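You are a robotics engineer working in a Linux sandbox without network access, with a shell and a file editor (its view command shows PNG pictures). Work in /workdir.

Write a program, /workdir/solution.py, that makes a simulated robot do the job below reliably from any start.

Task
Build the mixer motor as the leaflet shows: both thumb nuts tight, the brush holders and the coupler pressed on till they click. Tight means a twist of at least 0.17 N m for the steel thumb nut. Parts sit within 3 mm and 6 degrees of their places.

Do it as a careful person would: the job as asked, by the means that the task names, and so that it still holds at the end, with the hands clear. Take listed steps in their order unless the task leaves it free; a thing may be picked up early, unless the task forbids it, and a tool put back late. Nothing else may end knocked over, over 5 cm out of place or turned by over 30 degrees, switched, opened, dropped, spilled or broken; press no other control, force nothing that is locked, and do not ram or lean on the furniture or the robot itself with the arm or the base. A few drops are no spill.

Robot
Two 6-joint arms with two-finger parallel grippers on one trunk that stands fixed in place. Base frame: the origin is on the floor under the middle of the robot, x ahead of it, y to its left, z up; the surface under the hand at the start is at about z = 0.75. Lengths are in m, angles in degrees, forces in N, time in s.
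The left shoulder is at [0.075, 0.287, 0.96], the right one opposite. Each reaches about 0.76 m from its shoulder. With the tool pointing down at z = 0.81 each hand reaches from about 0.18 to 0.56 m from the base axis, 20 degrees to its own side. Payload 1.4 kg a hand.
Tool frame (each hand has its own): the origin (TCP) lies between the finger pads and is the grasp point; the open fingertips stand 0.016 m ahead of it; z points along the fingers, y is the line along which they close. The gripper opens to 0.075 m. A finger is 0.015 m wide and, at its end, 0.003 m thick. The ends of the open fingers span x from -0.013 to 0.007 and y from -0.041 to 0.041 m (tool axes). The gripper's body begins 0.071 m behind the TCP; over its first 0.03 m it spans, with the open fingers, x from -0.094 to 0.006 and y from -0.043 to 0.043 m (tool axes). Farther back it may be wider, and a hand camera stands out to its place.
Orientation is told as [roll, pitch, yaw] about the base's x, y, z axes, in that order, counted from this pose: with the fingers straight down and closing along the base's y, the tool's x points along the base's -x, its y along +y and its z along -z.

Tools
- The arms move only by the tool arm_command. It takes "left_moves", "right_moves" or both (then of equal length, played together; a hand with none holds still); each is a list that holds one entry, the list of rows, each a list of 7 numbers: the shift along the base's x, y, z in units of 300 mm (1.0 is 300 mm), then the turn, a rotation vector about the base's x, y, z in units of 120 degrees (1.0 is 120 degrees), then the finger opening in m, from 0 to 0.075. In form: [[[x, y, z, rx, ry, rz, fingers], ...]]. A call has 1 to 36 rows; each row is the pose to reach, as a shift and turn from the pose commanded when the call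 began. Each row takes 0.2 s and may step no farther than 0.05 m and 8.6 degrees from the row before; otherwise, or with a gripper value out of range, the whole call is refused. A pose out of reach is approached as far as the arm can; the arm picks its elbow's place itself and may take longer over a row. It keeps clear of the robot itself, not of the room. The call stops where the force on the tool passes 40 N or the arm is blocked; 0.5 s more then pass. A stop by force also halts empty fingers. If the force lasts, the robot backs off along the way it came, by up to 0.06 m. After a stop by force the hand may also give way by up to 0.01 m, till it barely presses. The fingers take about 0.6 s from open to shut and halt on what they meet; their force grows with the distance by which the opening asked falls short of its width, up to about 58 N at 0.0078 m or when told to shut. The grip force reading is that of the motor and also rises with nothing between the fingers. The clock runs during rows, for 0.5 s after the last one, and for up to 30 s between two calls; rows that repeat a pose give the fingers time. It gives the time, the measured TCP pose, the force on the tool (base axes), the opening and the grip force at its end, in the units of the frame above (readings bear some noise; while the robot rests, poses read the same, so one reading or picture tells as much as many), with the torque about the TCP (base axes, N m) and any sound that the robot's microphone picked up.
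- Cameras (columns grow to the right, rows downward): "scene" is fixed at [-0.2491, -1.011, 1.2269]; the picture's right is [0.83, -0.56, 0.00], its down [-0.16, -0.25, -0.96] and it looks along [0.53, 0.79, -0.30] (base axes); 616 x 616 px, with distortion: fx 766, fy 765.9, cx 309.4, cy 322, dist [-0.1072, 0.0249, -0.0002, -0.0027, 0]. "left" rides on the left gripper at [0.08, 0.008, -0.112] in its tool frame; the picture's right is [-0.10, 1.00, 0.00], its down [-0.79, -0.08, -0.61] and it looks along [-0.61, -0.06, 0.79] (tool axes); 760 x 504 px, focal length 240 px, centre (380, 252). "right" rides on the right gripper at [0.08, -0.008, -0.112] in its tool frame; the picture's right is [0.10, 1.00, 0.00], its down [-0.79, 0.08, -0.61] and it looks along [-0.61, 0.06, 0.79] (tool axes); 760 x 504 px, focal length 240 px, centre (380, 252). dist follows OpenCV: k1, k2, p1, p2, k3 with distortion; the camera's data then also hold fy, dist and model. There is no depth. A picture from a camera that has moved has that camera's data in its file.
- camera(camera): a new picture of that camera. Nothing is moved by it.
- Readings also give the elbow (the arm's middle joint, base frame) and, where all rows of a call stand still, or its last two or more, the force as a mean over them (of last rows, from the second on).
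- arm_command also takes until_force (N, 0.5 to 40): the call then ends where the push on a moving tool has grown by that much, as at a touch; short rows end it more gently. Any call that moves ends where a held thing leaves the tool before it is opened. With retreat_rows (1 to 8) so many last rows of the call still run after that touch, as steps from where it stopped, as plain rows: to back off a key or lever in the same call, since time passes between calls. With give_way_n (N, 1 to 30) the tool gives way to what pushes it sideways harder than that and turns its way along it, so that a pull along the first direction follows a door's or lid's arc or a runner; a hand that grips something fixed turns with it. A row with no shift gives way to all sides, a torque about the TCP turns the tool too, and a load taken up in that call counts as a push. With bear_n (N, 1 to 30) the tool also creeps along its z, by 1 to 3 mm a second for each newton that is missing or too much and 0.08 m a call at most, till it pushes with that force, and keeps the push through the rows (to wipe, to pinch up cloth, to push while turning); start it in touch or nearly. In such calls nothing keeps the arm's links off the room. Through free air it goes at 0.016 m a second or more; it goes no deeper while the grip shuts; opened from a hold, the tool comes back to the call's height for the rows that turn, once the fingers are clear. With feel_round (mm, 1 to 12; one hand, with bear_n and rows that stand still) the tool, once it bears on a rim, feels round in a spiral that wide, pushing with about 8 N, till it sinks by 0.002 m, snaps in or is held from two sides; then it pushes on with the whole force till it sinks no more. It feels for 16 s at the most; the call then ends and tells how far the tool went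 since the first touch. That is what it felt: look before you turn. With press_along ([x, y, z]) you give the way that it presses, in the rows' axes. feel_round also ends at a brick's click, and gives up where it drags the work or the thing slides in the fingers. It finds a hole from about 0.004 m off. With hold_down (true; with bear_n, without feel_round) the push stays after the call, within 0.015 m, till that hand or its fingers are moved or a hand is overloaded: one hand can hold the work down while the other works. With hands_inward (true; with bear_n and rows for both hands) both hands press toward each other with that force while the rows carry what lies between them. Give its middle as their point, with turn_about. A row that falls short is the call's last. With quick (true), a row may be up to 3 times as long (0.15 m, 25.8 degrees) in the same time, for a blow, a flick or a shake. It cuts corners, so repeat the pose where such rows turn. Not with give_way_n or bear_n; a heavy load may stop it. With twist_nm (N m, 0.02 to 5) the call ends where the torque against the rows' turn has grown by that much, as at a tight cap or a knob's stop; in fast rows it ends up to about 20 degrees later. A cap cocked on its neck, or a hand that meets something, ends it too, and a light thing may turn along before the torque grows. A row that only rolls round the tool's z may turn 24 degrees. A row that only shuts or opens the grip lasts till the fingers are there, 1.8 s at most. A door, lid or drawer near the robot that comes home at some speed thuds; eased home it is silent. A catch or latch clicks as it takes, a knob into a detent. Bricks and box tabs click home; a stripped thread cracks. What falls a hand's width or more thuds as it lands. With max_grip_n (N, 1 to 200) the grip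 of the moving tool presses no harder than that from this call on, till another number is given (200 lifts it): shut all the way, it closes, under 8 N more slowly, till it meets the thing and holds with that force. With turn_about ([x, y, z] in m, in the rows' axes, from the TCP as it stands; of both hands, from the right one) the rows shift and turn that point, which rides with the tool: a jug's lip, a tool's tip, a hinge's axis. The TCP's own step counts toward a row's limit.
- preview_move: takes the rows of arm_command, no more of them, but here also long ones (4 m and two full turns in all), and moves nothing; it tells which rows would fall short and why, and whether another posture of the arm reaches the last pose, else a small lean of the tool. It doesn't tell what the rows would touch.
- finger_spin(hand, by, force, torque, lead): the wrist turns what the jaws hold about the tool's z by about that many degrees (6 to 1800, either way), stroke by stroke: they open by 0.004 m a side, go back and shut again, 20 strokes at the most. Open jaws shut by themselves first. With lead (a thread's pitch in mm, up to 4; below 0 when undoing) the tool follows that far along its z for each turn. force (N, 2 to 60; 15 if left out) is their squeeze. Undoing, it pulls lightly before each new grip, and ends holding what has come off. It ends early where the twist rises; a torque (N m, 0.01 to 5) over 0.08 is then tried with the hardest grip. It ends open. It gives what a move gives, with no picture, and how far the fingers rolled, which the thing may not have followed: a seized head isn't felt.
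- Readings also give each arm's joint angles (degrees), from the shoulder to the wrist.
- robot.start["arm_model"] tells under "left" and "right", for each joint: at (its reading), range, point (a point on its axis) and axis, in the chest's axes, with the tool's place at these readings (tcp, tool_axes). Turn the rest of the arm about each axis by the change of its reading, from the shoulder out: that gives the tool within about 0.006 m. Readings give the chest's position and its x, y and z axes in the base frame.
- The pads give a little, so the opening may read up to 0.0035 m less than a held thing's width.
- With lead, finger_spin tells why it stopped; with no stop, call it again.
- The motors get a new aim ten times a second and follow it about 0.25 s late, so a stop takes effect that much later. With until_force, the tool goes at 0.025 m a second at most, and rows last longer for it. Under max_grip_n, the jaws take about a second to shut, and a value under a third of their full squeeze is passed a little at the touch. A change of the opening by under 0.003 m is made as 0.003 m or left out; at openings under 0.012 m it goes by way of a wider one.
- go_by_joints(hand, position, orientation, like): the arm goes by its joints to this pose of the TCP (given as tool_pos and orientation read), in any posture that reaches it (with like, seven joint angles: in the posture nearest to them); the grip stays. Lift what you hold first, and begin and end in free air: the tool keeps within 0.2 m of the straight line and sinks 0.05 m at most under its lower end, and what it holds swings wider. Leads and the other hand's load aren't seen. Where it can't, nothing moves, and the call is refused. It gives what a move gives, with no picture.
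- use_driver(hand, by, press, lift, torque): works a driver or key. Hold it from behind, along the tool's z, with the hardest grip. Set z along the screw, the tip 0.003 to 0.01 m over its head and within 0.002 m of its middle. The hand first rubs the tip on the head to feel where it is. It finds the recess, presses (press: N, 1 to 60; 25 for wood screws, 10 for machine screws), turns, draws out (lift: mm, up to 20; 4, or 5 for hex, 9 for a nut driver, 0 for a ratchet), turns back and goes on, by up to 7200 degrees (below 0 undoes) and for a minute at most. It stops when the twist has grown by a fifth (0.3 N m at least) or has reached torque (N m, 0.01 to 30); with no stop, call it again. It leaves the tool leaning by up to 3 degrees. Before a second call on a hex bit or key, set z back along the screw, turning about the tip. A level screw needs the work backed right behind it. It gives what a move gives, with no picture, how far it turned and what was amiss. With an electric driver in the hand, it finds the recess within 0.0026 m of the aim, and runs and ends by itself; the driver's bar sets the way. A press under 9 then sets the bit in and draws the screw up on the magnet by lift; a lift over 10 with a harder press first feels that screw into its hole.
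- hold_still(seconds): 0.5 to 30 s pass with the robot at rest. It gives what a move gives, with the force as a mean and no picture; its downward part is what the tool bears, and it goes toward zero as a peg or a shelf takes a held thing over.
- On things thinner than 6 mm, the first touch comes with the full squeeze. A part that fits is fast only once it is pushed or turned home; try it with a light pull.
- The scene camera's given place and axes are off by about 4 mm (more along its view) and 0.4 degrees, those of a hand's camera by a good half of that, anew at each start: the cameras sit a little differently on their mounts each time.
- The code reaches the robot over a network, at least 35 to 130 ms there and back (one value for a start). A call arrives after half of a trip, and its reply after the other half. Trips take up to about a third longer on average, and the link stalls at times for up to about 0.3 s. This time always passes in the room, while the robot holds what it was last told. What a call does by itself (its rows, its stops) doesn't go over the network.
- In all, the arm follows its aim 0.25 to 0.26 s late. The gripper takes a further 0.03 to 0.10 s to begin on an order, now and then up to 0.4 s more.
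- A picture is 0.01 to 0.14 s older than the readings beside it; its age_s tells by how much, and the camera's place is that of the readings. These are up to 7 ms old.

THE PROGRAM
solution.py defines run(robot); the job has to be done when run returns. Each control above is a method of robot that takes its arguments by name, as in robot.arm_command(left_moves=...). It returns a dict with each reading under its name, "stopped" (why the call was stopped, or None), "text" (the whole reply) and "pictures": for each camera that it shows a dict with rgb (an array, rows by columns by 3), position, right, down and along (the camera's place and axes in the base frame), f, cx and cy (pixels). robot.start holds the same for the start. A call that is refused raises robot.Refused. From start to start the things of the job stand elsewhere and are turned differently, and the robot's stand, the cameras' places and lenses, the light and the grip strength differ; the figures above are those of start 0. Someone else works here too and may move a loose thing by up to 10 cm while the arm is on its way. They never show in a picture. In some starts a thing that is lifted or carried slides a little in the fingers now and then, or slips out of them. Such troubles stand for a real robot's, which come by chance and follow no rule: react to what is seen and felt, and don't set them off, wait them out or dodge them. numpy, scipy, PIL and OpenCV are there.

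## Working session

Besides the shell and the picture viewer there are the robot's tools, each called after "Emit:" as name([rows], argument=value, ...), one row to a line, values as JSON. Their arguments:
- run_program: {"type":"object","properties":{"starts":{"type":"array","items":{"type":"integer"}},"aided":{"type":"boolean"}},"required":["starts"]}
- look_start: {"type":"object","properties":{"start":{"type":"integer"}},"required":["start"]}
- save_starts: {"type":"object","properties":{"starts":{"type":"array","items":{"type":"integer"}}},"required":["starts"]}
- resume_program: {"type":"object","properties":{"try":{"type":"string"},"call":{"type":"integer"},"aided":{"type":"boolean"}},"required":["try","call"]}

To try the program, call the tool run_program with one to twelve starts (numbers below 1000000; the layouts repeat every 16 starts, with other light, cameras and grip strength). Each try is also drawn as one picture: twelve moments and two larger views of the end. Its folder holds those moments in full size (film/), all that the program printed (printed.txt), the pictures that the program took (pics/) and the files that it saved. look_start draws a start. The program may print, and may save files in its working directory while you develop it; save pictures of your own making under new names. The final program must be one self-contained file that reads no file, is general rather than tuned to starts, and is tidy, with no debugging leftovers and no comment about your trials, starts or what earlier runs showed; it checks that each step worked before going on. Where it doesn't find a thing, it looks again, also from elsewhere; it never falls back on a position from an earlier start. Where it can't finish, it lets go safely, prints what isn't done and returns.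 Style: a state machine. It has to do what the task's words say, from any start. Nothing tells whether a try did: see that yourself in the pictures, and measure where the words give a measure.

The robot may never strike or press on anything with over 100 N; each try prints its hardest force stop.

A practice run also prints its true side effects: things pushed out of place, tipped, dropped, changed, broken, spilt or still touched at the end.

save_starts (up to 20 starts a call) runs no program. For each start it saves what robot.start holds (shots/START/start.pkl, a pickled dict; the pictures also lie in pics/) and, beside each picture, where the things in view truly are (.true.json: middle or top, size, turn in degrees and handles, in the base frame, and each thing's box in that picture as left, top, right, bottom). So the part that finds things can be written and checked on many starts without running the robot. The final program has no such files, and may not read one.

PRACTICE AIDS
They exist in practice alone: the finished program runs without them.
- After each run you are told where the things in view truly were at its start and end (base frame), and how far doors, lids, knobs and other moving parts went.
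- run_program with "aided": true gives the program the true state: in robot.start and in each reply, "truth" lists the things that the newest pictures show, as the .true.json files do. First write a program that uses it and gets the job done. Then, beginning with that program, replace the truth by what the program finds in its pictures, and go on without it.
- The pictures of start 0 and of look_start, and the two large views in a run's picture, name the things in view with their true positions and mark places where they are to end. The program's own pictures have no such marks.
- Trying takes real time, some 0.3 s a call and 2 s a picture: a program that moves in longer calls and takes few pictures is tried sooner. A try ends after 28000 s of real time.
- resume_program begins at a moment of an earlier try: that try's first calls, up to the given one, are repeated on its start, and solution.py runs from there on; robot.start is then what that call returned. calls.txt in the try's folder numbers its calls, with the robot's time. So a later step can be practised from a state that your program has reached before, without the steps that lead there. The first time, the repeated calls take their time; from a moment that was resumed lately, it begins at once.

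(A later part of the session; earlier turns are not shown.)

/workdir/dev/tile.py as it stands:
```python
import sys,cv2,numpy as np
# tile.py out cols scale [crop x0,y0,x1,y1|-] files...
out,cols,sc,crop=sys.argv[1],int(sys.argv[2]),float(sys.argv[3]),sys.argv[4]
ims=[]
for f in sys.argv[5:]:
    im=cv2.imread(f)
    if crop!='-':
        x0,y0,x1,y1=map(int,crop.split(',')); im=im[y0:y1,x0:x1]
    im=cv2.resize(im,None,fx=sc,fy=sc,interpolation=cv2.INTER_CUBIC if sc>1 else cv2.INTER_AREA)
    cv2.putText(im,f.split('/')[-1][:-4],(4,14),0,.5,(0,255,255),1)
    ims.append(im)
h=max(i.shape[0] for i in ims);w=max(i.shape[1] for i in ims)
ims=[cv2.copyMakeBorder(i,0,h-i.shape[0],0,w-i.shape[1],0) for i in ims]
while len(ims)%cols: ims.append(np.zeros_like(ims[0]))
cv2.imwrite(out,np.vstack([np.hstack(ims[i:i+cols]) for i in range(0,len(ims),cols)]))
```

View /tmp/t.png

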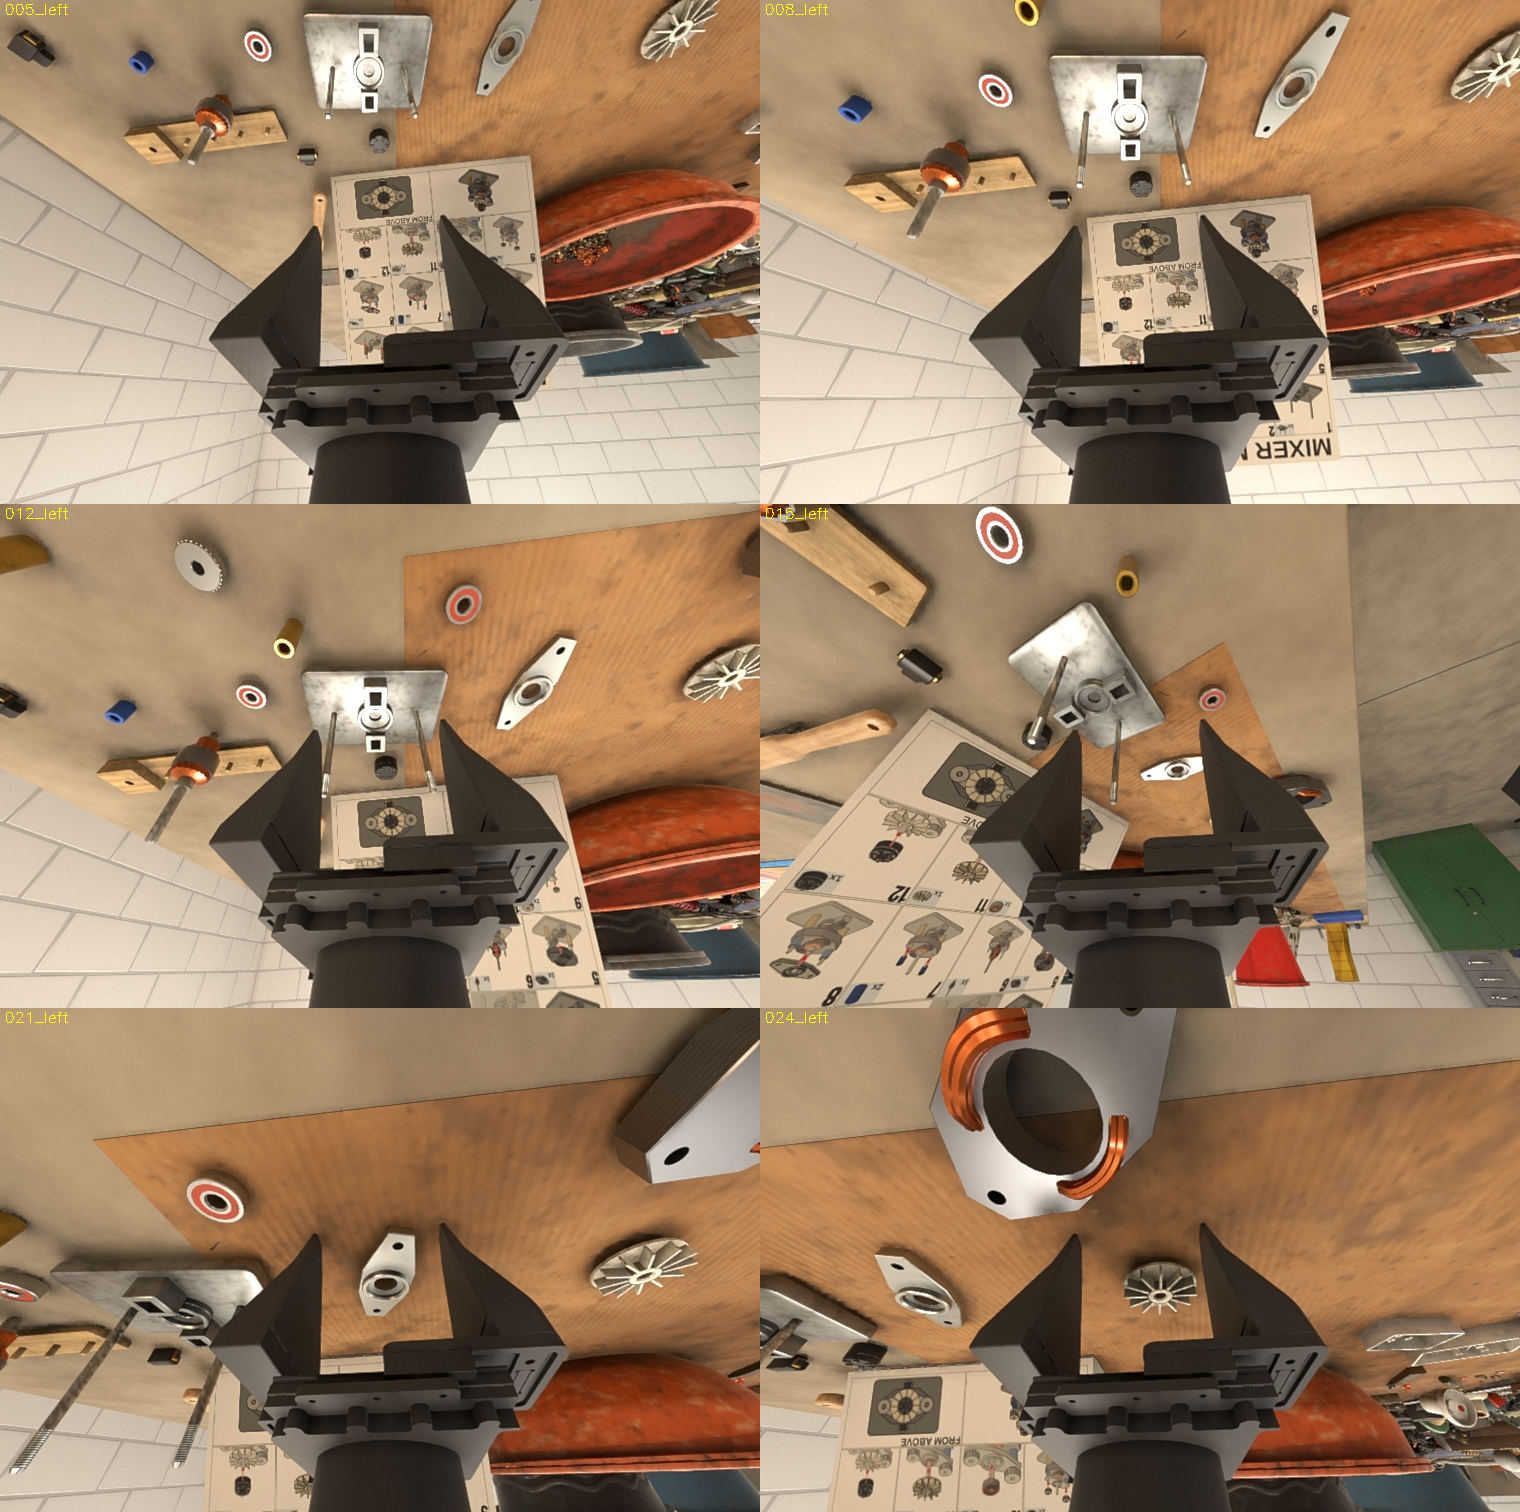

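View /tmp/t2.png

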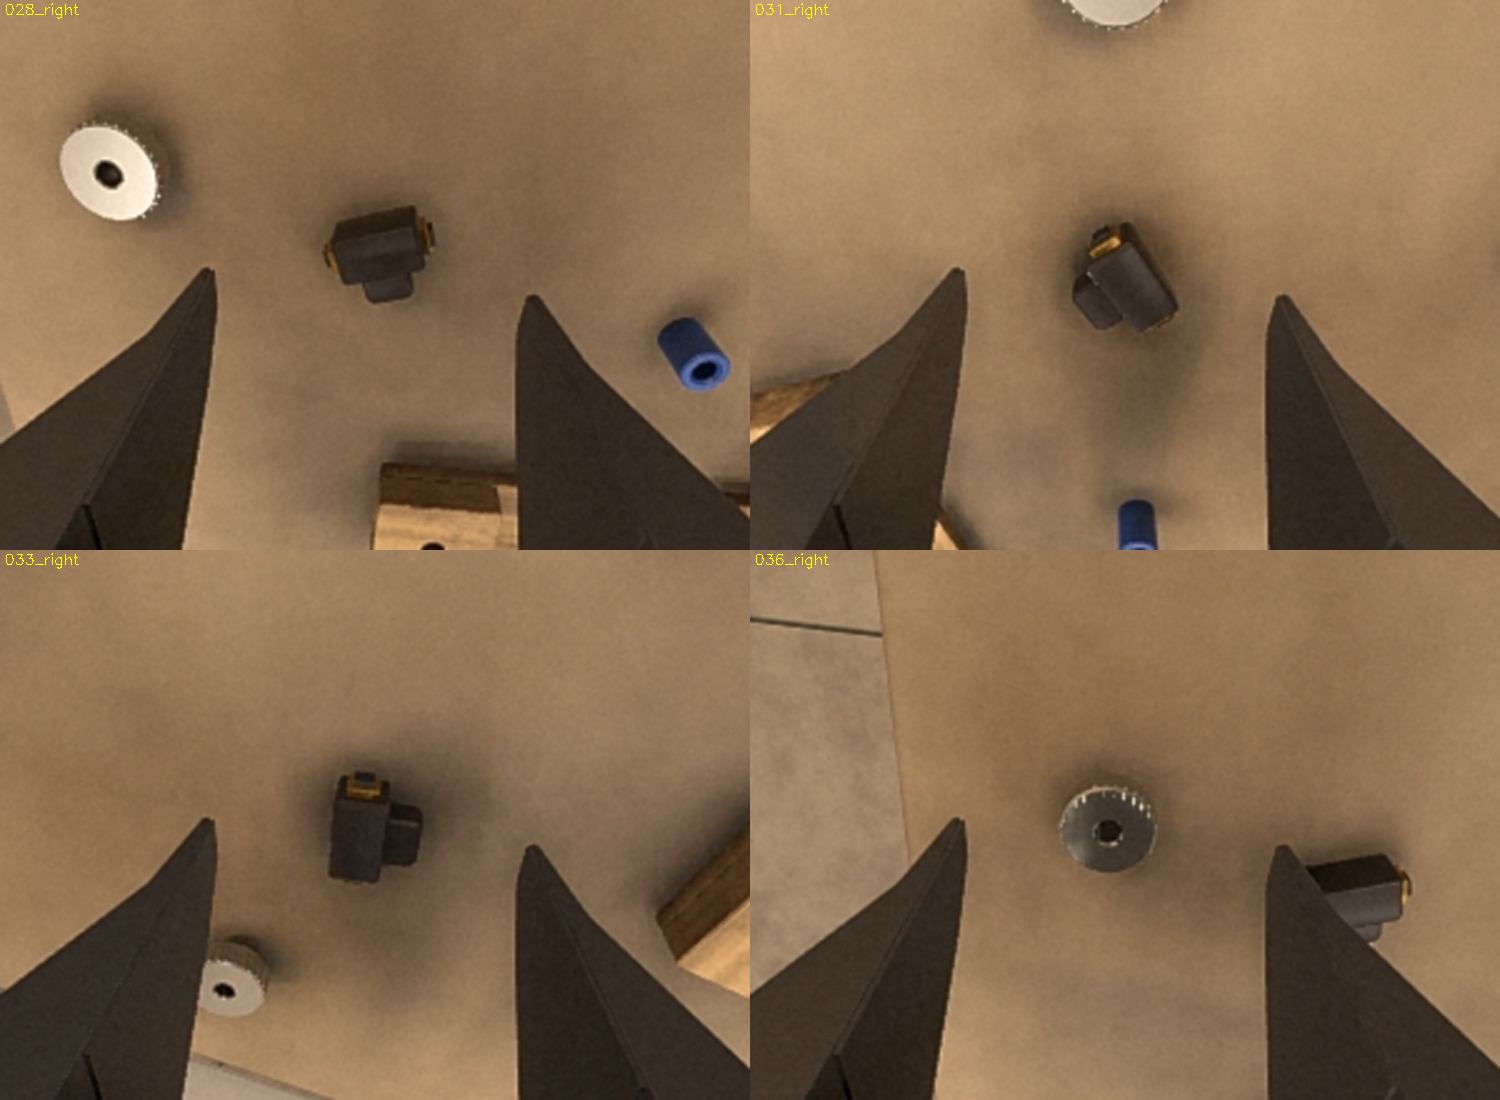

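```bash
cd /workdir; cat > dev/lib.py <<'E'
import numpy as np, pickle, time, cv2, os
from scipy.spatial.transform import Rotation as Rot
D=np.diag([-1.,1,-1])
def rpy2R(rpy): return Rot.from_euler('xyz',rpy,degrees=True).as_matrix()@D
def R2rpy(R): return Rot.from_matrix(R@D).as_euler('xyz',degrees=True)
def T_(R,p):
    T=np.eye(4);T[:3,:3]=R;T[:3,3]=p;return T
def rv(v): return Rot.from_rotvec(v).as_matrix()
def Rz(d): return rv([0,0,np.radians(d)])
def Ry(d): return rv([0,np.radians(d),0])
def Rx(d): return rv([np.radians(d),0,0])
def tool(yaw,tilt=0,az=None):
    az=yaw if az is None else az
    return Rz(az)@Ry(-tilt)@Rz(yaw-az)@D
def camT(p): return T_(np.array([p['right'],p['down'],p['along']]).T,p['position'])
class Dev:
    def __init__(s,robot):
        s.r=robot; s.last=dict(robot.start); s.log=[]; s.n=0
        s.cmd={h:s.pose(h) for h in('left','right')}; s.w={h:s.last[h+'_width'] for h in s.cmd}
    def pose(s,h): return T_(rpy2R(s.last[h+'_orientation']),s.last[h+'_tool_pos'])
    def upd(s,r):
        s.last.update({k:v for k,v in r.items() if k!='pictures'}); return r
    def go(s,h,p=None,R=None,w=None,step=.03,rstep=7,hold=0,quiet=False,**k):
        C=s.cmd[h]; p=C[:3,3] if p is None else np.array(p,float); R=C[:3,:3] if R is None else R
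        if w is not None: s.w[h]=w
        dp=p-C[:3,3]; v=Rot.from_matrix(R@C[:3,:3].T).as_rotvec(degrees=True)
        n=min(36-hold,int(max(np.linalg.norm(dp)/step,np.linalg.norm(v)/rstep))+1)
        rows=[[*(dp*i/n/.3),*(v*i/n/120),s.w[h]] for i in list(range(1,n+1))+[n]*hold]
        r=s.upd(s.r.arm_command(**{h+'_moves':[[list(map(float,x)) for x in rows]]},**k))
        s.cmd[h]=T_(R,p); P=s.pose(h)
        e=(P[:3,3]-p)*1e3
        if r['stopped'] or np.linalg.norm(e)>12: s.cmd[h]=P
        if not quiet: print('GO',h,np.round(p,4),'err',e.round(1),r[h+'_orientation'],'F',r[h+'_wrist_force'],'w',r[h+'_width'],r[h+'_finger_force'],r['stopped'],r['t'],[l for l in r['text'].split('\n') if not l.startswith(('left_','right_','chest','t:')) and 'joints allow' not in l])
        return r
    def pic(s,c,tag=''):
        r=s.r.camera(camera=c); p=r['pictures'][c]; s.n+=1
        s.log.append(dict(cam=c,tag=tag,pic={k:v for k,v in p.items()},truth=r.get('truth'),read={k:v for k,v in s.last.items() if k not in('truth','pictures','text')},cmd={h:v.copy() for h,v in s.cmd.items()}))
        return r
    def save(s,f='log.pkl'): pickle.dump(s.log,open(f,'wb'))
E
cat > solution.py <<'E'
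import sys; sys.path.insert(0,'/workdir/dev')
from lib import *
def run(robot):
    d=Dev(robot)
    d.go('right',[.25,-.35,1.0],tool(0))
    d.go('left',[.3,.1,1.0],tool(0))
    r=d.pic('left'); print(r['pictures']['left'].keys()); print(r['truth'][:2])
    print({k:v for k,v in r['pictures']['left'].items() if k!='rgb'})
    for p,R in [([.45,.1,1.0],tool(0,50)),([.5,.1,1.0],tool(0,70)),([.52,.1,1.05],tool(0,85)),([.5,.1,.96],tool(0,85)),([.5,.05,.96],tool(0,85)),
       ([.46,.2,.96],tool(50,10,0)),([.46,.15,.93],tool(50,10,0)),([.46,.15,1.0],tool(50,20,0))]:
        d.go('left',p,R); d.pic('left')
    d.pic('scene')
    d.save()
E
```

```text
(no output)
```

Emit:
run_program(starts=[2], aided=true)

```text
start 2: the program ran to its end; ended at 18 s after 20 calls; force stops 0; side effects: none; picture: runs/003_start2/film.png
truly, at the start (base frame, m): motor frame middle [0.41, 0.037, 0.804], turned -96.0 degrees; ball bearing middle [0.447, 0.344, 0.755], turned 143.0 degrees; ball bearing middle [0.234, -0.092, 0.755], turned -29.0 degrees; long brass pillar middle [0.486, 0.206, 0.769], turned -89.0 degrees; short blue pillar middle [0.334, 0.023, 0.76], turned 97.0 degrees; long brass pillar middle [0.254, -0.004, 0.769], turned -25.0 degrees; short blue pillar middle [0.272, -0.297, 0.76], turned 68.0 degrees; stator middle [0.236, 0.163, 0.766], turned 111.0 degrees; armature middle [0.374, -0.083, 0.811], turned -154.0 degrees; bearing bridge middle [0.402, 0.19, 0.756], turned 15.0 degrees; cooling fan middle [0.338, 0.374, 0.759], turned 93.0 degrees; brush holder middle [0.462, -0.356, 0.758], turned -41.0 degrees; steel thumb nut middle [0.495, 0.061, 0.757], turned -114.0 degrees; brush holder middle [0.368, -0.302, 0.758], turned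 -130.0 degrees; steel thumb nut middle [0.273, -0.172, 0.757], turned -178.0 degrees; black coupler middle [0.324, 0.29, 0.759], turned 113.0 degrees
truly, at the end (base frame, m): motor frame middle [0.41, 0.037, 0.804], turned -96.0 degrees; ball bearing middle [0.447, 0.344, 0.755], turned 143.0 degrees; ball bearing middle [0.234, -0.092, 0.755], turned -29.0 degrees; long brass pillar middle [0.486, 0.206, 0.769], turned -89.0 degrees; short blue pillar middle [0.334, 0.023, 0.76], turned 97.0 degrees; long brass pillar middle [0.254, -0.004, 0.769], turned -25.0 degrees; short blue pillar middle [0.272, -0.297, 0.76], turned 68.0 degrees; stator middle [0.236, 0.163, 0.766], turned 111.0 degrees; armature middle [0.374, -0.083, 0.811], turned -154.0 degrees; bearing bridge middle [0.402, 0.19, 0.756], turned 15.0 degrees; cooling fan middle [0.338, 0.374, 0.759], turned 93.0 degrees; brush holder middle [0.462, -0.356, 0.758], turned -41.0 degrees; steel thumb nut middle [0.495, 0.061, 0.757], turned -114.0 degrees; brush holder middle [0.368, -0.302, 0.758], turned -130.0 degrees; steel thumb nut middle [0.273, -0.172, 0.757], turned -178.0 degrees; black coupler middle [0.324, 0.29, 0.759], turned 113.0 degrees
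GO right [ 0.25 -0.35  1.  ] err [-1.8 -2.5  1.6] [-0.4, 0.2, 0.0] F [1.1, 0.7, 0.8] w 0.075 0.0 None 2.8 []
GO left [0.3 0.1 1. ] err [-3.  -2.5 -0.2] [0.0, 0.1, -0.2] F [-2.5, 2.4, -1.1] w 0.075 0.1 None 4.4 []
dict_keys(['position', 'right', 'down', 'along', 'f', 'cx', 'cy', 'age_s', 'rgb'])
[{'name': 'motor frame', 'centre': [0.41, 0.037, 0.804], 'size': [0.13, 0.09, 0.108], 'yaw': -96.0, 'tilt': 0, 'foot_top_z': [0.75, 0.858]}, {'name': 'ball bearing', 'centre': [0.447, 0.344, 0.755], 'size': [0.026, 0.026, 0.01], 'yaw': 143.0, 'tilt': 0, 'foot_top_z': [0.75, 0.76]}]
{'position': array([0.2186, 0.1058, 1.1121]), 'right': array([1.00e-01, 9.95e-01, 1.00e-04]), 'down': array([ 0.7882, -0.0793,  0.6102]), 'along': array([ 0.6072, -0.061 , -0.7922]), 'f': 240.1, 'cx': 380.0, 'cy': 252.0, 'age_s': 0.113}
GO left [0.45 0.1  1.  ] err [-1.5 -1.2 -1.4] [0.0, -49.6, 0.0] F [0.5, -0.3, 1.0] w 0.075 0.1 None 6.8 []
GO left [0.5 0.1 1. ] err [-1.3 -0.6  2.1] [-0.8, -70.1, 0.8] F [2.1, -1.5, 0.4] w 0.075 0.1 None 8.2 []
GO left [0.52 0.1  1.05] err [-1.6 -1.9  1.6] [-2.4, -85.0, 2.2] F [0.4, 0.5, 2.2] w 0.075 0.0 None 9.6 []
GO left [0.5  0.1  0.96] err [1.3 0.6 2. ] [-2.8, -85.2, 2.6] F [0.4, -0.5, 1.0] w 0.075 0.0 None 11.2 []
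GO left [0.5  0.05 0.96] err [-1.   2.   1.3] [-1.8, -85.3, 1.6] F [-1.2, 2.5, 0.9] w 0.075 0.0 None 12.3 []
GO left [0.46 0.2  0.96] err [-1.  1.  1.] [-7.5, -6.6, 50.3] F [-3.2, 1.5, -1.6] w 0.075 0.0 None 15.6 []
GO left [0.46 0.15 0.93] err [-1.4 -0.5  3.4] [-7.9, -6.4, 50.2] F [-0.6, 0.4, 0.2] w 0.075 0.1 None 16.8 []
GO left [0.46 0.15 1.  ] err [-0.4 -0.2 -4. ] [-15.3, -12.7, 51.5] F [-3.4, 0.9, -1.7] w 0.075 0.0 None 18.1 []
```

```bash
cd /workdir; python3 - <<'E'
import pickle,cv2,numpy as np
L=pickle.load(open('runs/003_start2/log.pkl','rb'))
ims=[cv2.rotate(l['pic']['rgb'][...,::-1].copy(),cv2.ROTATE_180) for l in L[1:9]]
cv2.imwrite('/tmp/t.png',np.vstack([np.hstack(ims[i:i+2]) for i in (2,4,6)]))
E
```

```text
(no output)
```

View /tmp/t.png

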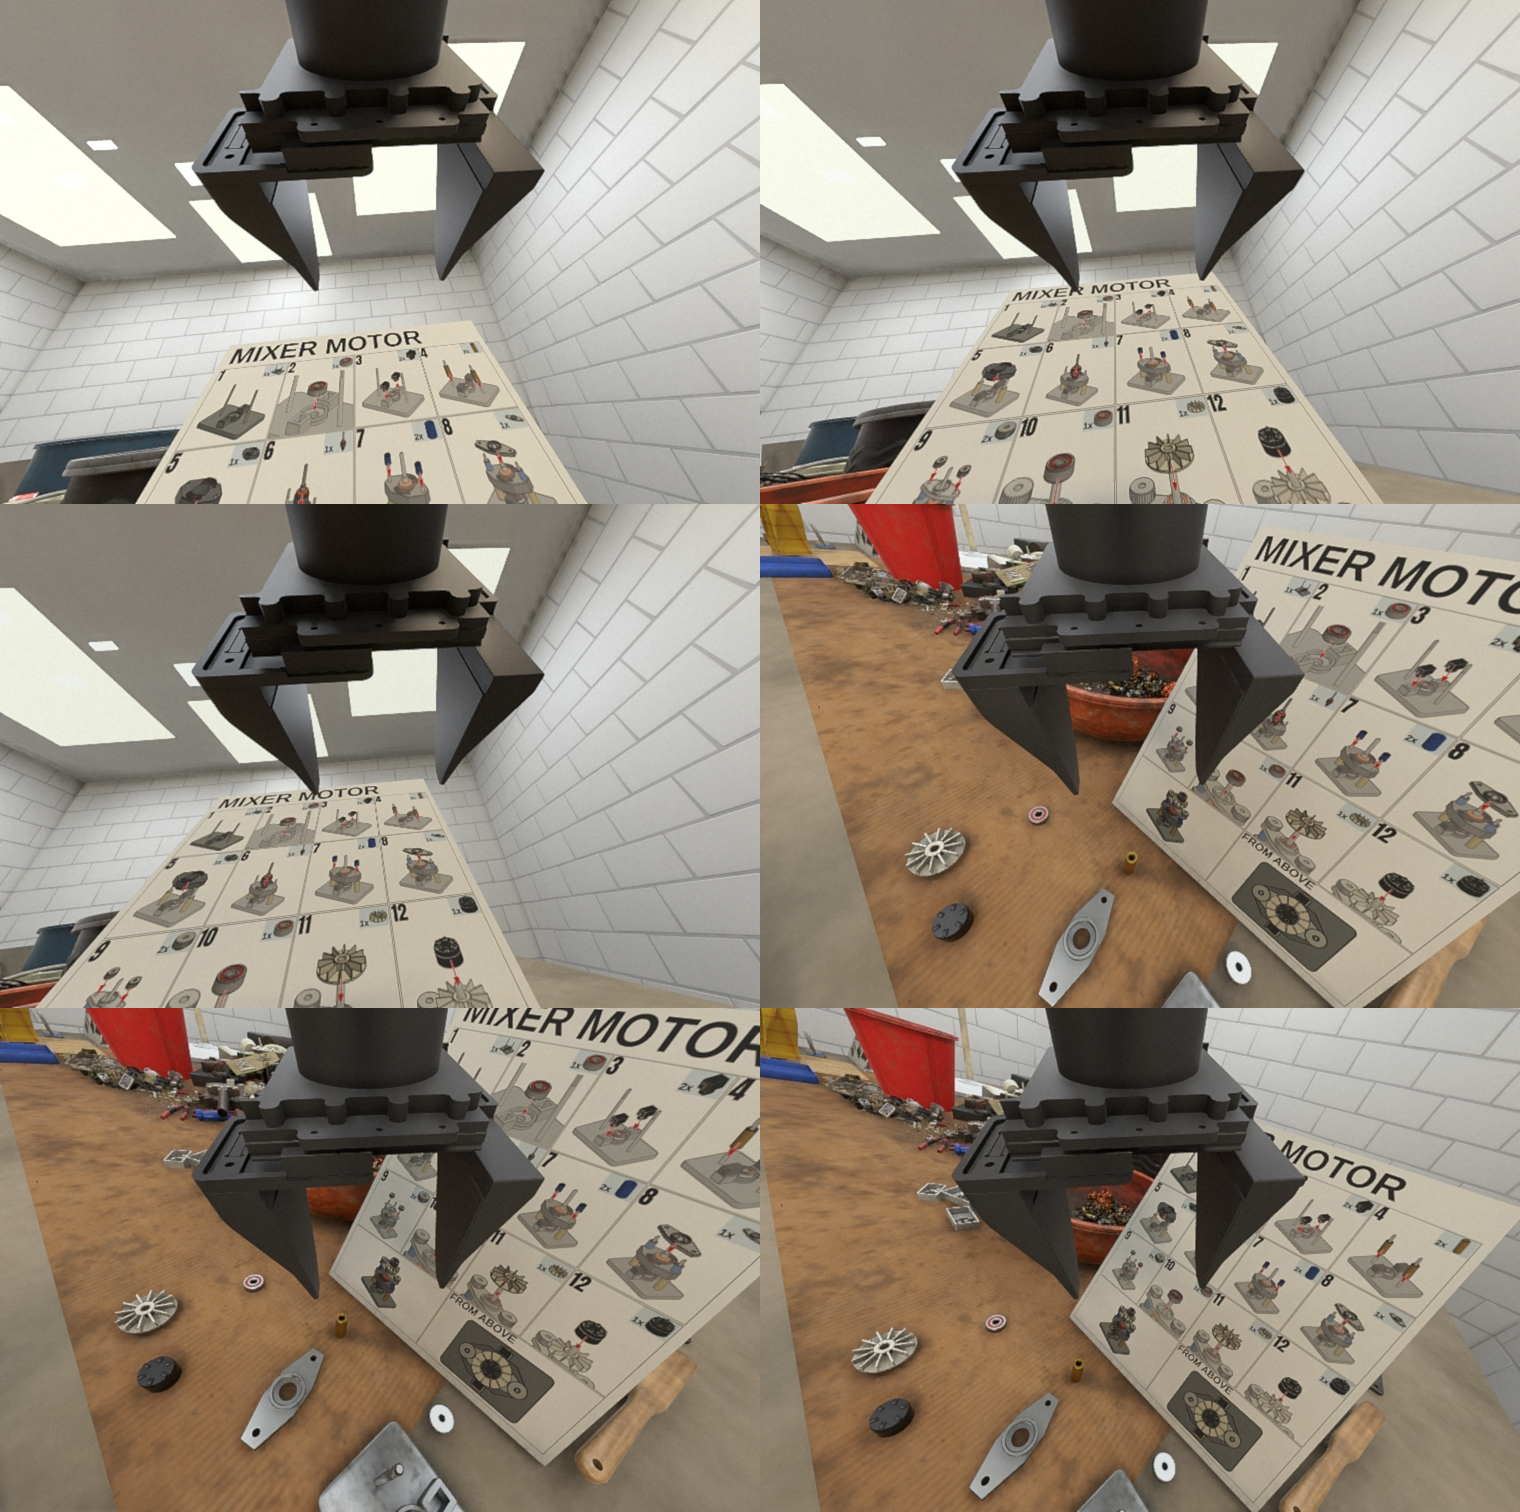

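```bash
cd /workdir; cat > /tmp/leaf.py <<'E'
import pickle,cv2,numpy as np,glob
L=pickle.load(open('runs/003_start2/log.pkl','rb'))
ims=[cv2.rotate(l['pic']['rgb'][...,::-1].copy(),cv2.ROTATE_180) for l in L[1:9]]
ims+=[cv2.rotate(cv2.imread(f'runs/002_start0/pics/{n}_left.png'),cv2.ROTATE_180) for n in('015','018','021','024','008')]
ims+=[cv2.imread(f'shots/{s}/pics/000_scene.png') for s in (0,1,2,5,6,12,14,3)]
sc=cv2.imread('shots/0/pics/000_scene.png')
src=np.float32([[465,93],[1040,162],[618,1105],[106,888]])/5+[290,130]
W,H=1200,1500
H0=cv2.getPerspectiveTransform(np.float32(src),np.float32([[0,0],[W,0],[W,H],[0,H]]))
ref=cv2.warpPerspective(sc,H0,(W,H),flags=cv2.INTER_CUBIC)
sift=cv2.SIFT_create()
def feats(im,s):
    g=cv2.resize(cv2.cvtColor(im,6),None,fx=s,fy=s,interpolation=cv2.INTER_CUBIC);k,d=sift.detectAndCompute(g,None);return np.float32([p.pt for p in k])/s,d
def match(a,b,th):
    m=[x for x,y in cv2.BFMatcher().knnMatch(a[1],b[1],k=2) if x.distance<.8*y.distance]
    if len(m)<8: return None,0
    Hh,i=cv2.findHomography(a[0][[x.queryIdx for x in m]],b[0][[x.trainIdx for x in m]],cv2.RANSAC,th);return Hh,0 if i is None else i.sum()
for it in range(2):
    fr=feats(ref,.4); acc=np.zeros((H,W,3));wt=np.zeros((H,W))+1e-9
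    for im in ims:
        Hh,n=match(feats(im,2),fr,8)
        if n<12: continue
        w=cv2.warpPerspective(im,Hh,(W,H),flags=cv2.INTER_CUBIC)
        H2,n=match(feats(w,.4),fr,5)
        if n<20: continue
        Hh=H2@Hh;w=cv2.warpPerspective(im,Hh,(W,H),flags=cv2.INTER_LANCZOS4).astype(float)
        m=cv2.warpPerspective(np.ones(im.shape[:2]),Hh,(W,H))>.99
        Hi=np.linalg.inv(Hh);yy,xx=np.mgrid[:H,:W];res=np.abs(np.linalg.det(Hi)/(Hi[2,0]*xx+Hi[2,1]*yy+Hi[2,2])**3)
        bright=cv2.dilate(w.mean(2),np.ones((15,15)));bright=cv2.GaussianBlur(bright,(0,0),20)
        ok=m&(cv2.erode((cv2.GaussianBlur(w.mean(2),(0,0),40)>95).astype(np.uint8),np.ones((41,41)))>0)
        w*=200/np.percentile(w[ok].reshape(-1,3),80,axis=0)
        k=(ok*res**3+m*res**3*1e-3);acc+=w*k[...,None];wt+=k
    ref=np.clip(acc/wt[...,None],0,255).astype(np.uint8)
ref=cv2.addWeighted(ref,1.8,cv2.GaussianBlur(ref,(0,0),3),-.8,0)
cv2.imwrite('dev/leaflet.png',ref)
E
python3 /tmp/leaf.py
```

```text
(no output)
```

View /workdir/dev/leaflet.png

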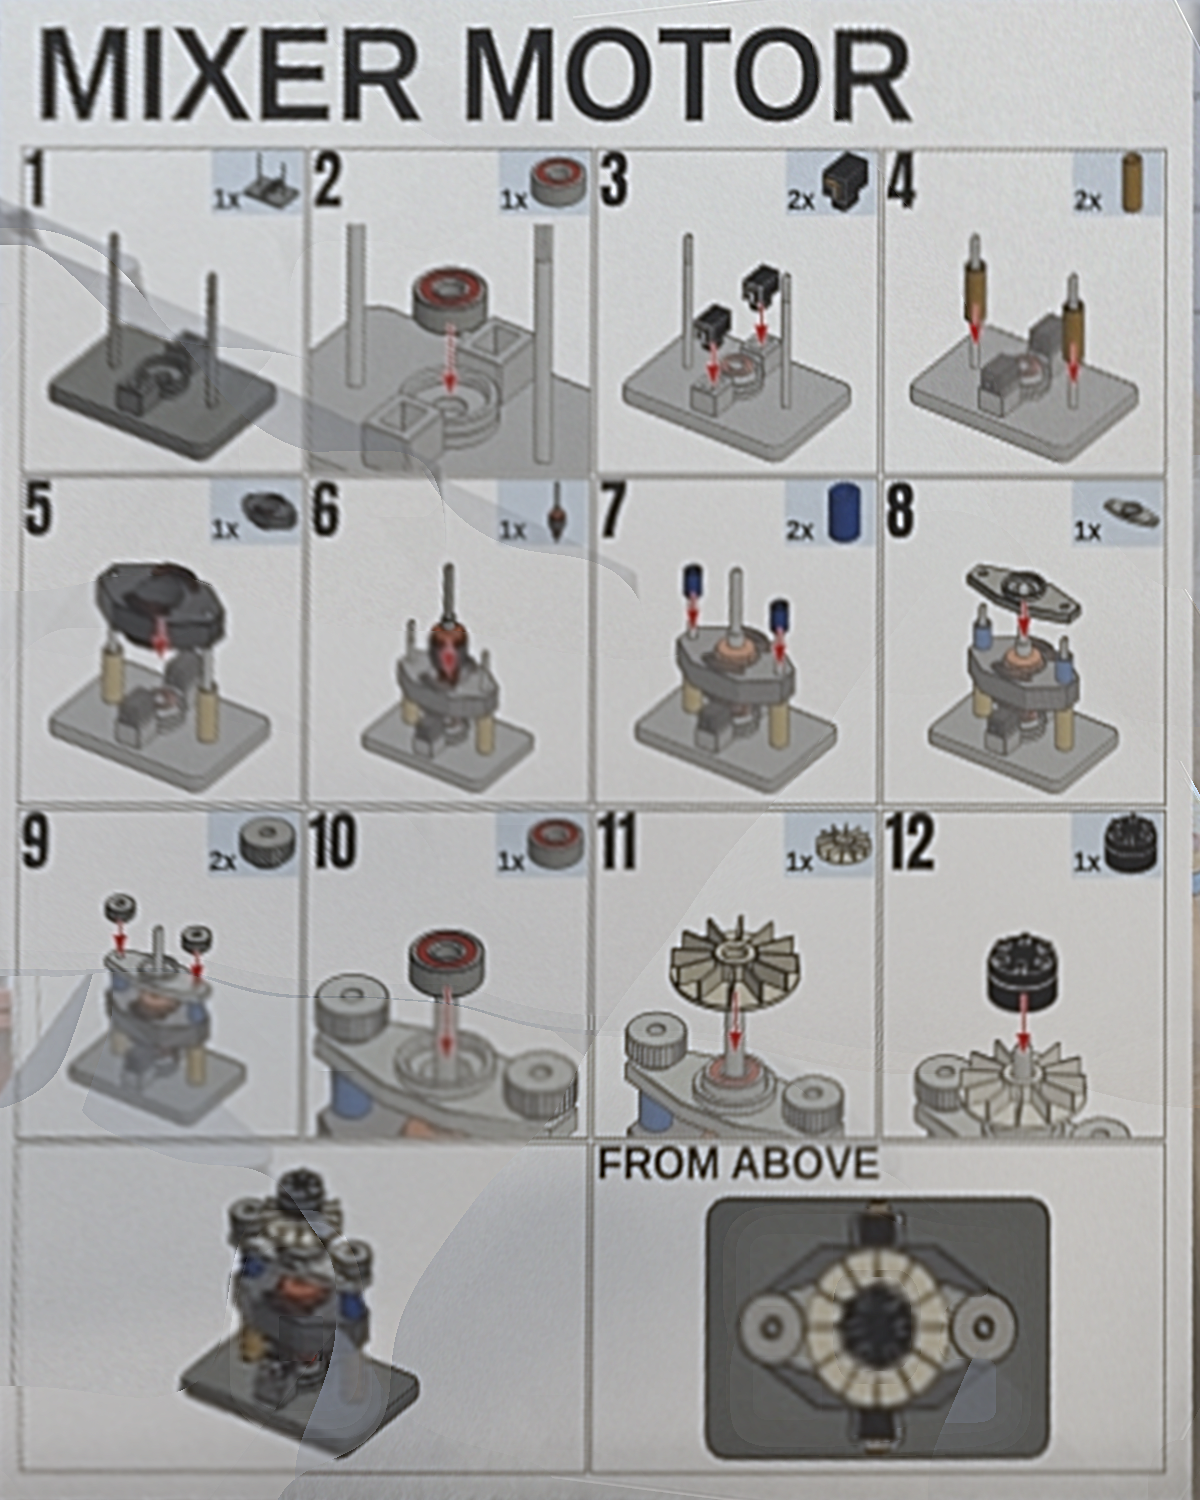

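```bash
cd /workdir
cat > solution.py <<'E'
import sys; sys.path.insert(0,'/workdir/dev')
from lib import *
def run(robot):
    d=Dev(robot); rng=np.random.default_rng(1)
    for h,s,o in(('left',1,'right'),('right',-1,'left')):
        d.go(h,[d.cmd[h][0,3],d.cmd[h][1,3],1.0]);d.go(o,[d.cmd[o][0,3],d.cmd[o][1,3],1.0])
        d.go(o,[.25,-s*.4,1.0],tool(0)); d.pic('scene')
        for i in range(26):
            r=rng.uniform(.22,.42);a=rng.uniform(-55,10)*s
            p=[.06+r*np.cos(np.radians(a)),s*.3+r*np.sin(np.radians(a)),rng.uniform(.91,.98)]
            d.go(h,p,tool(rng.uniform(-60,60)+a/2,rng.choice([0,0,15,25]),a+rng.uniform(-40,40)),step=.045,rstep=8,quiet=True);d.pic(h,'rnd')
        c=np.array([.38,s*.05,.92])
        for dv,yw,tl in[([.03,0,0],0,0),([-.03,0,0],0,0),([0,.03,0],0,0),([0,-.03,0],0,0),([0,0,.03],0,0),([0,0,-.02],0,0),([0,0,0],10,0),([0,0,0],-10,0),([0,0,0],0,8),([0,0,0],0,-8)]:
            d.go(h,c+dv,tool(yw,tl,0),quiet=True); d.go(h,c,tool(0)); d.pic(h,'rep')
    d.save()
E
```

```text
(no output)
```

Emit:
run_program(starts=[0,2], aided=true)

```text
start 0: the program ran to its end; ended at 152 s after 172 calls; force stops 0; side effects: none; picture: runs/004_start0/film.png
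truly, at the start (base frame, m): motor frame middle [0.485, 0.047, 0.804], turned -96.0 degrees; ball bearing middle [0.401, 0.122, 0.755], turned -180.0 degrees; ball bearing middle [0.455, -0.065, 0.755], turned 107.0 degrees; long brass pillar middle [0.404, -0.007, 0.769], turned -178.0 degrees; short blue pillar middle [0.454, -0.191, 0.76], turned 66.0 degrees; long brass pillar middle [0.342, -0.148, 0.769], turned 108.0 degrees; short blue pillar middle [0.314, -0.271, 0.76], turned -60.0 degrees; stator middle [0.366, 0.348, 0.766], turned 129.0 degrees; armature middle [0.5, -0.132, 0.811], turned 93.0 degrees; bearing bridge middle [0.484, 0.2, 0.756], turned 164.0 degrees; cooling fan middle [0.486, 0.377, 0.759], turned 145.0 degrees; brush holder middle [0.593, -0.06, 0.758], turned -5.0 degrees; steel thumb nut middle [0.417, -0.36, 0.757], turned 46.0 degrees; brush holder middle [0.435, -0.288, 0.758], turned 20.0 degrees; steel thumb nut middle [0.36, -0.049, 0.757], turned -161.0 degrees; black coupler middle [0.579, 0.05, 0.759], turned 145.0 degrees
truly, at the end (base frame, m): motor frame middle [0.485, 0.047, 0.804], turned -96.0 degrees; ball bearing middle [0.401, 0.122, 0.755], turned -180.0 degrees; ball bearing middle [0.455, -0.065, 0.755], turned 107.0 degrees; long brass pillar middle [0.404, -0.007, 0.769], turned -178.0 degrees; short blue pillar middle [0.454, -0.191, 0.76], turned 66.0 degrees; long brass pillar middle [0.342, -0.148, 0.769], turned 108.0 degrees; short blue pillar middle [0.314, -0.271, 0.76], turned -60.0 degrees; stator middle [0.366, 0.348, 0.766], turned 129.0 degrees; armature middle [0.5, -0.132, 0.811], turned 93.0 degrees; bearing bridge middle [0.484, 0.2, 0.756], turned 164.0 degrees; cooling fan middle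 [0.486, 0.377, 0.759], turned 145.0 degrees; brush holder middle [0.593, -0.06, 0.758], turned -5.0 degrees; steel thumb nut middle [0.417, -0.36, 0.757], turned 46.0 degrees; brush holder middle [0.435, -0.288, 0.758], turned 20.0 degrees; steel thumb nut middle [0.36, -0.049, 0.757], turned -161.0 degrees; black coupler middle [0.579, 0.05, 0.759], turned 145.0 degrees
.4] w 0.075 0.0 None 61.0 []
GO left [0.38 0.05 0.92] err [-4.  -6.3 -2.2] [-0.4, -0.6, -3.8] F [-3.6, 2.4, -0.3] w 0.075 0.0 None 63.0 []
GO left [0.38 0.05 0.92] err [-5.4 -7.  -5.2] [-0.2, -0.3, -3.6] F [3.0, -2.7, 0.4] w 0.075 0.1 None 64.9 []
GO left [0.38 0.05 0.92] err [-4.3 -8.2 -1.9] [-0.3, -0.5, -3.7] F [0.5, -1.1, 0.9] w 0.075 0.0 None 67.0 []
GO left [0.38 0.05 0.92] err [-3.6 -7.9 -4.2] [-0.3, -0.5, -3.7] F [3.4, -3.3, 1.0] w 0.075 0.0 None 68.8 []
GO left [0.38 0.05 0.92] err [-3.  -6.4 -0.9] [-0.1, -0.7, -3.6] F [-1.2, 1.1, -1.2] w 0.075 0.0 None 70.9 []
GO left [0.38 0.05 0.92] err [-5.  -7.4 -6. ] [0.2, 0.0, -4.1] F [-2.4, 1.4, -0.6] w 0.075 0.0 None 72.9 []
GO left [0.38 0.05 0.92] err [-4.1 -6.7 -0.7] [-0.3, -0.7, -3.6] F [2.1, -2.4, -0.4] w 0.075 0.0 None 74.9 []
GO left [0.38 0.05 0.92] err [-3.4 -6.5 -3.2] [-0.3, -0.2, -3.5] F [2.8, -2.6, 1.0] w 0.075 0.1 None 76.9 []
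GO right [ 0.25 -0.4   1.  ] err [0.4 0.  0.9] [-0.1, 0.0, 0.0] F [-0.2, 0.2, 0.1] w 0.075 0.1 None 77.7 []
GO left [0.38 0.05 1.  ] err [ -4.6  -6.4 -26.8] [-0.6, -0.6, -3.7] F [-1.1, 1.0, -0.7] w 0.075 0.1 None 78.9 ['left hand out of reach, approached as far as the arm can: row 3 (row 3: joint 4 at its end (1 is at the shoulder); short by 0.027 m and 0.0 degrees)']
GO left [0.25 0.4  1.  ] err [ 0.   0.6 -4.8] [0.7, 0.2, 0.1] F [1.6, 0.8, 1.9] w 0.075 0.1 None 82.1 []
GO right [ 0.38 -0.05  0.92] err [-0.5 -1.1 -1.9] [-0.1, 0.2, -0.3] F [3.0, 2.5, 0.0] w 0.075 0.1 None 134.4 []
GO right [ 0.38 -0.05  0.92] err [-1.2  1.1  0.1] [0.3, -0.2, 0.0] F [-2.0, -0.5, -0.1] w 0.075 0.1 None 136.4 []
GO right [ 0.38 -0.05  0.92] err [-0.5  1.8 -1.4] [-0.1, 0.3, 0.1] F [4.4, 2.9, 0.9] w 0.075 0.1 None 138.4 []
GO right [ 0.38 -0.05  0.92] err [ 0.1 -1.   0.4] [0.2, -0.2, 0.1] F [-3.2, -2.2, -1.8] w 0.075 0.0 None 140.4 []
GO right [ 0.38 -0.05  0.92] err [ 0.5  0.1 -0.2] [0.0, 0.1, 0.1] F [0.9, 0.9, 0.7] w 0.075 0.1 None 142.4 []
GO right [ 0.38 -0.05  0.92] err [1.7 0.1 0.4] [0.2, -0.1, 0.0] F [0.9, 0.5, -0.3] w 0.075 0.0 None 144.0 []
GO right [ 0.38 -0.05  0.92] err [-0.6 -0.1 -2.6] [-0.1, 0.4, 0.2] F [-2.7, -1.1, -1.2] w 0.075 0.0 None 146.1 []
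GO right [ 0.38 -0.05  0.92] err [0.6 0.3 0.6] [0.1, -0.3, -0.3] F [2.8, 2.4, 1.7] w 0.075 0.0 None 148.1 []
GO right [ 0.38 -0.05  0.92] err [ 0.7  0.7 -0.3] [-0.2, -0.3, -0.1] F [-2.0, -1.1, -0.9] w 0.075 0.0 None 150.2 []
GO right [ 0.38 -0.05  0.92] err [ 0.6  0.1 -2. ] [0.1, 0.3, -0.1] F [0.6, -0.3, 0.8] w 0.075 0.0 None 152.2 []

start 2: the program ran to its end; ended at 160 s after 172 calls; force stops 0; side effects: none; picture: runs/004_start2/film.png
truly, at the start (base frame, m): motor frame middle [0.41, 0.037, 0.804], turned -96.0 degrees; ball bearing middle [0.447, 0.344, 0.755], turned 143.0 degrees; ball bearing middle [0.234, -0.092, 0.755], turned -29.0 degrees; long brass pillar middle [0.486, 0.206, 0.769], turned -89.0 degrees; short blue pillar middle [0.334, 0.023, 0.76], turned 97.0 degrees; long brass pillar middle [0.254, -0.004, 0.769], turned -25.0 degrees; short blue pillar middle [0.272, -0.297, 0.76], turned 68.0 degrees; stator middle [0.236, 0.163, 0.766], turned 111.0 degrees; armature middle [0.374, -0.083, 0.811], turned -154.0 degrees; bearing bridge middle [0.402, 0.19, 0.756], turned 15.0 degrees; cooling fan middle [0.338, 0.374, 0.759], turned 93.0 degrees; brush holder middle [0.462, -0.356, 0.758], turned -41.0 degrees; steel thumb nut middle [0.495, 0.061, 0.757], turned -114.0 degrees; brush holder middle [0.368, -0.302, 0.758], turned -130.0 degrees; steel thumb nut middle [0.273, -0.172, 0.757], turned -178.0 degrees; black coupler middle [0.324, 0.29, 0.759], turned 113.0 degrees
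truly, at the end (base frame, m): motor frame middle [0.41, 0.037, 0.804], turned -96.0 degrees; ball bearing middle [0.447, 0.344, 0.755], turned 143.0 degrees; ball bearing middle [0.234, -0.092, 0.755], turned -29.0 degrees; long brass pillar middle [0.486, 0.206, 0.769], turned -89.0 degrees; short blue pillar middle [0.334, 0.023, 0.76], turned 97.0 degrees; long brass pillar middle [0.254, -0.004, 0.769], turned -25.0 degrees; short blue pillar middle [0.272, -0.297, 0.76], turned 68.0 degrees; stator middle [0.236, 0.163, 0.766], turned 111.0 degrees; armature middle [0.374, -0.083, 0.811], turned -154.0 degrees; bearing bridge middle [0.402, 0.19, 0.756], turned 15.0 degrees; cooling fan middle [0.338, 0.374, 0.759], turned 93.0 degrees; brush holder middle [0.462, -0.356, 0.758], turned -41.0 degrees; steel thumb nut middle [0.495, 0.061, 0.757], turned -114.0 degrees; brush holder middle [0.368, -0.302, 0.758], turned -130.0 degrees; steel thumb nut middle [0.273, -0.172, 0.757], turned -178.0 degrees; black coupler middle [0.324, 0.29, 0.759], turned 113.0 degrees
1, 0.0] w 0.075 0.0 None 64.0 []
GO left [0.38 0.05 0.92] err [-4.9 -5.2 -0.3] [-0.5, -0.4, -3.8] F [-1.3, 1.5, -1.0] w 0.075 0.0 None 66.1 []
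GO left [0.38 0.05 0.92] err [-4.3 -6.7 -3.7] [-0.4, -0.2, -3.7] F [2.5, -2.5, 0.8] w 0.075 0.0 None 68.2 []
GO left [0.38 0.05 0.92] err [-5.8 -7.7 -3.2] [-0.4, -0.2, -3.8] F [1.7, -0.9, 1.3] w 0.075 0.1 None 70.4 []
GO left [0.38 0.05 0.92] err [-4.5 -8.3 -1.9] [-0.4, -0.2, -3.8] F [-3.0, 1.8, -1.2] w 0.075 0.0 None 72.1 []
GO left [0.38 0.05 0.92] err [-0.4  1.9  2. ] [0.0, -0.2, 0.3] F [1.1, -1.4, 0.7] w 0.075 0.1 None 74.1 []
GO left [0.38 0.05 0.92] err [1.7 1.7 0.6] [0.0, -0.2, -0.3] F [1.0, -0.4, 0.0] w 0.075 0.0 None 76.2 []
GO left [0.38 0.05 0.92] err [-0.3  2.4  3.2] [-0.2, -0.6, 0.1] F [-3.8, 3.1, -0.8] w 0.075 0.0 None 78.5 []
GO left [0.38 0.05 0.92] err [2.2 2.4 1.4] [-0.3, -0.2, 0.2] F [-3.7, 2.4, -0.5] w 0.075 0.0 None 80.7 []
GO right [ 0.25 -0.4   1.  ] err [-2.1 -0.6  1. ] [-0.2, 0.3, 0.0] F [-0.8, 0.0, 0.0] w 0.075 0.1 None 81.6 []
GO left [0.38 0.05 1.  ] err [  0.4   3.5 -25. ] [-0.5, -0.4, 0.2] F [-3.6, 2.5, -2.5] w 0.075 0.1 None 82.9 ['left hand out of reach, approached as far as the arm can: row 3 (row 3: joint 4 at its end (1 is at the shoulder); short by 0.029 m and 0.0 degrees)']
GO left [0.25 0.4  1.  ] err [-0.2  0.5 -3.4] [0.6, -0.3, 0.1] F [-0.5, -0.5, -0.3] w 0.075 0.1 None 86.1 []
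GO right [ 0.38 -0.05  0.92] err [ 0.2  0.6 -1.6] [-0.1, 0.2, 0.1] F [2.8, 3.0, 1.9] w 0.075 0.1 None 141.0 []
GO right [ 0.38 -0.05  0.92] err [-1.3  2.7 -1.7] [0.1, 0.0, 0.0] F [-4.4, -2.4, -1.5] w 0.075 0.1 None 143.2 []
GO right [ 0.38 -0.05  0.92] err [-1.4  1.6 -1.2] [-0.1, 0.3, -0.1] F [5.1, 3.0, 0.3] w 0.075 0.0 None 145.3 []
GO right [ 0.38 -0.05  0.92] err [-0.3 -0.2  0.6] [0.1, -0.1, 0.1] F [-1.8, -1.4, -1.5] w 0.075 0.0 None 147.5 []
GO right [ 0.38 -0.05  0.92] err [-0.6  0.3 -1.8] [0.0, 0.1, 0.0] F [1.6, 0.3, 1.0] w 0.075 0.0 None 149.6 []
GO right [ 0.38 -0.05  0.92] err [ 0.8  0.4 -0.6] [0.1, 0.0, 0.0] F [-0.9, -0.7, -0.6] w 0.075 0.1 None 151.4 []
GO right [ 0.38 -0.05  0.92] err [-0.9  1.1 -3.6] [-0.3, 0.4, 0.5] F [3.6, 2.6, 0.1] w 0.075 0.0 None 153.5 []
GO right [ 0.38 -0.05  0.92] err [ 0.7 -0.9  1.2] [0.2, 0.0, -0.2] F [4.6, 1.9, 0.5] w 0.075 0.1 None 155.8 []
GO right [ 0.38 -0.05  0.92] err [-0.6  0.1  1.6] [0.1, -0.1, -0.1] F [-2.4, -1.5, -1.7] w 0.075 0.0 None 157.9 []
GO right [ 0.38 -0.05  0.92] err [ 0.2 -0.1 -0.5] [0.1, 0.4, 0.0] F [3.7, 2.6, 0.3] w 0.075 0.1 None 160.1 []
```

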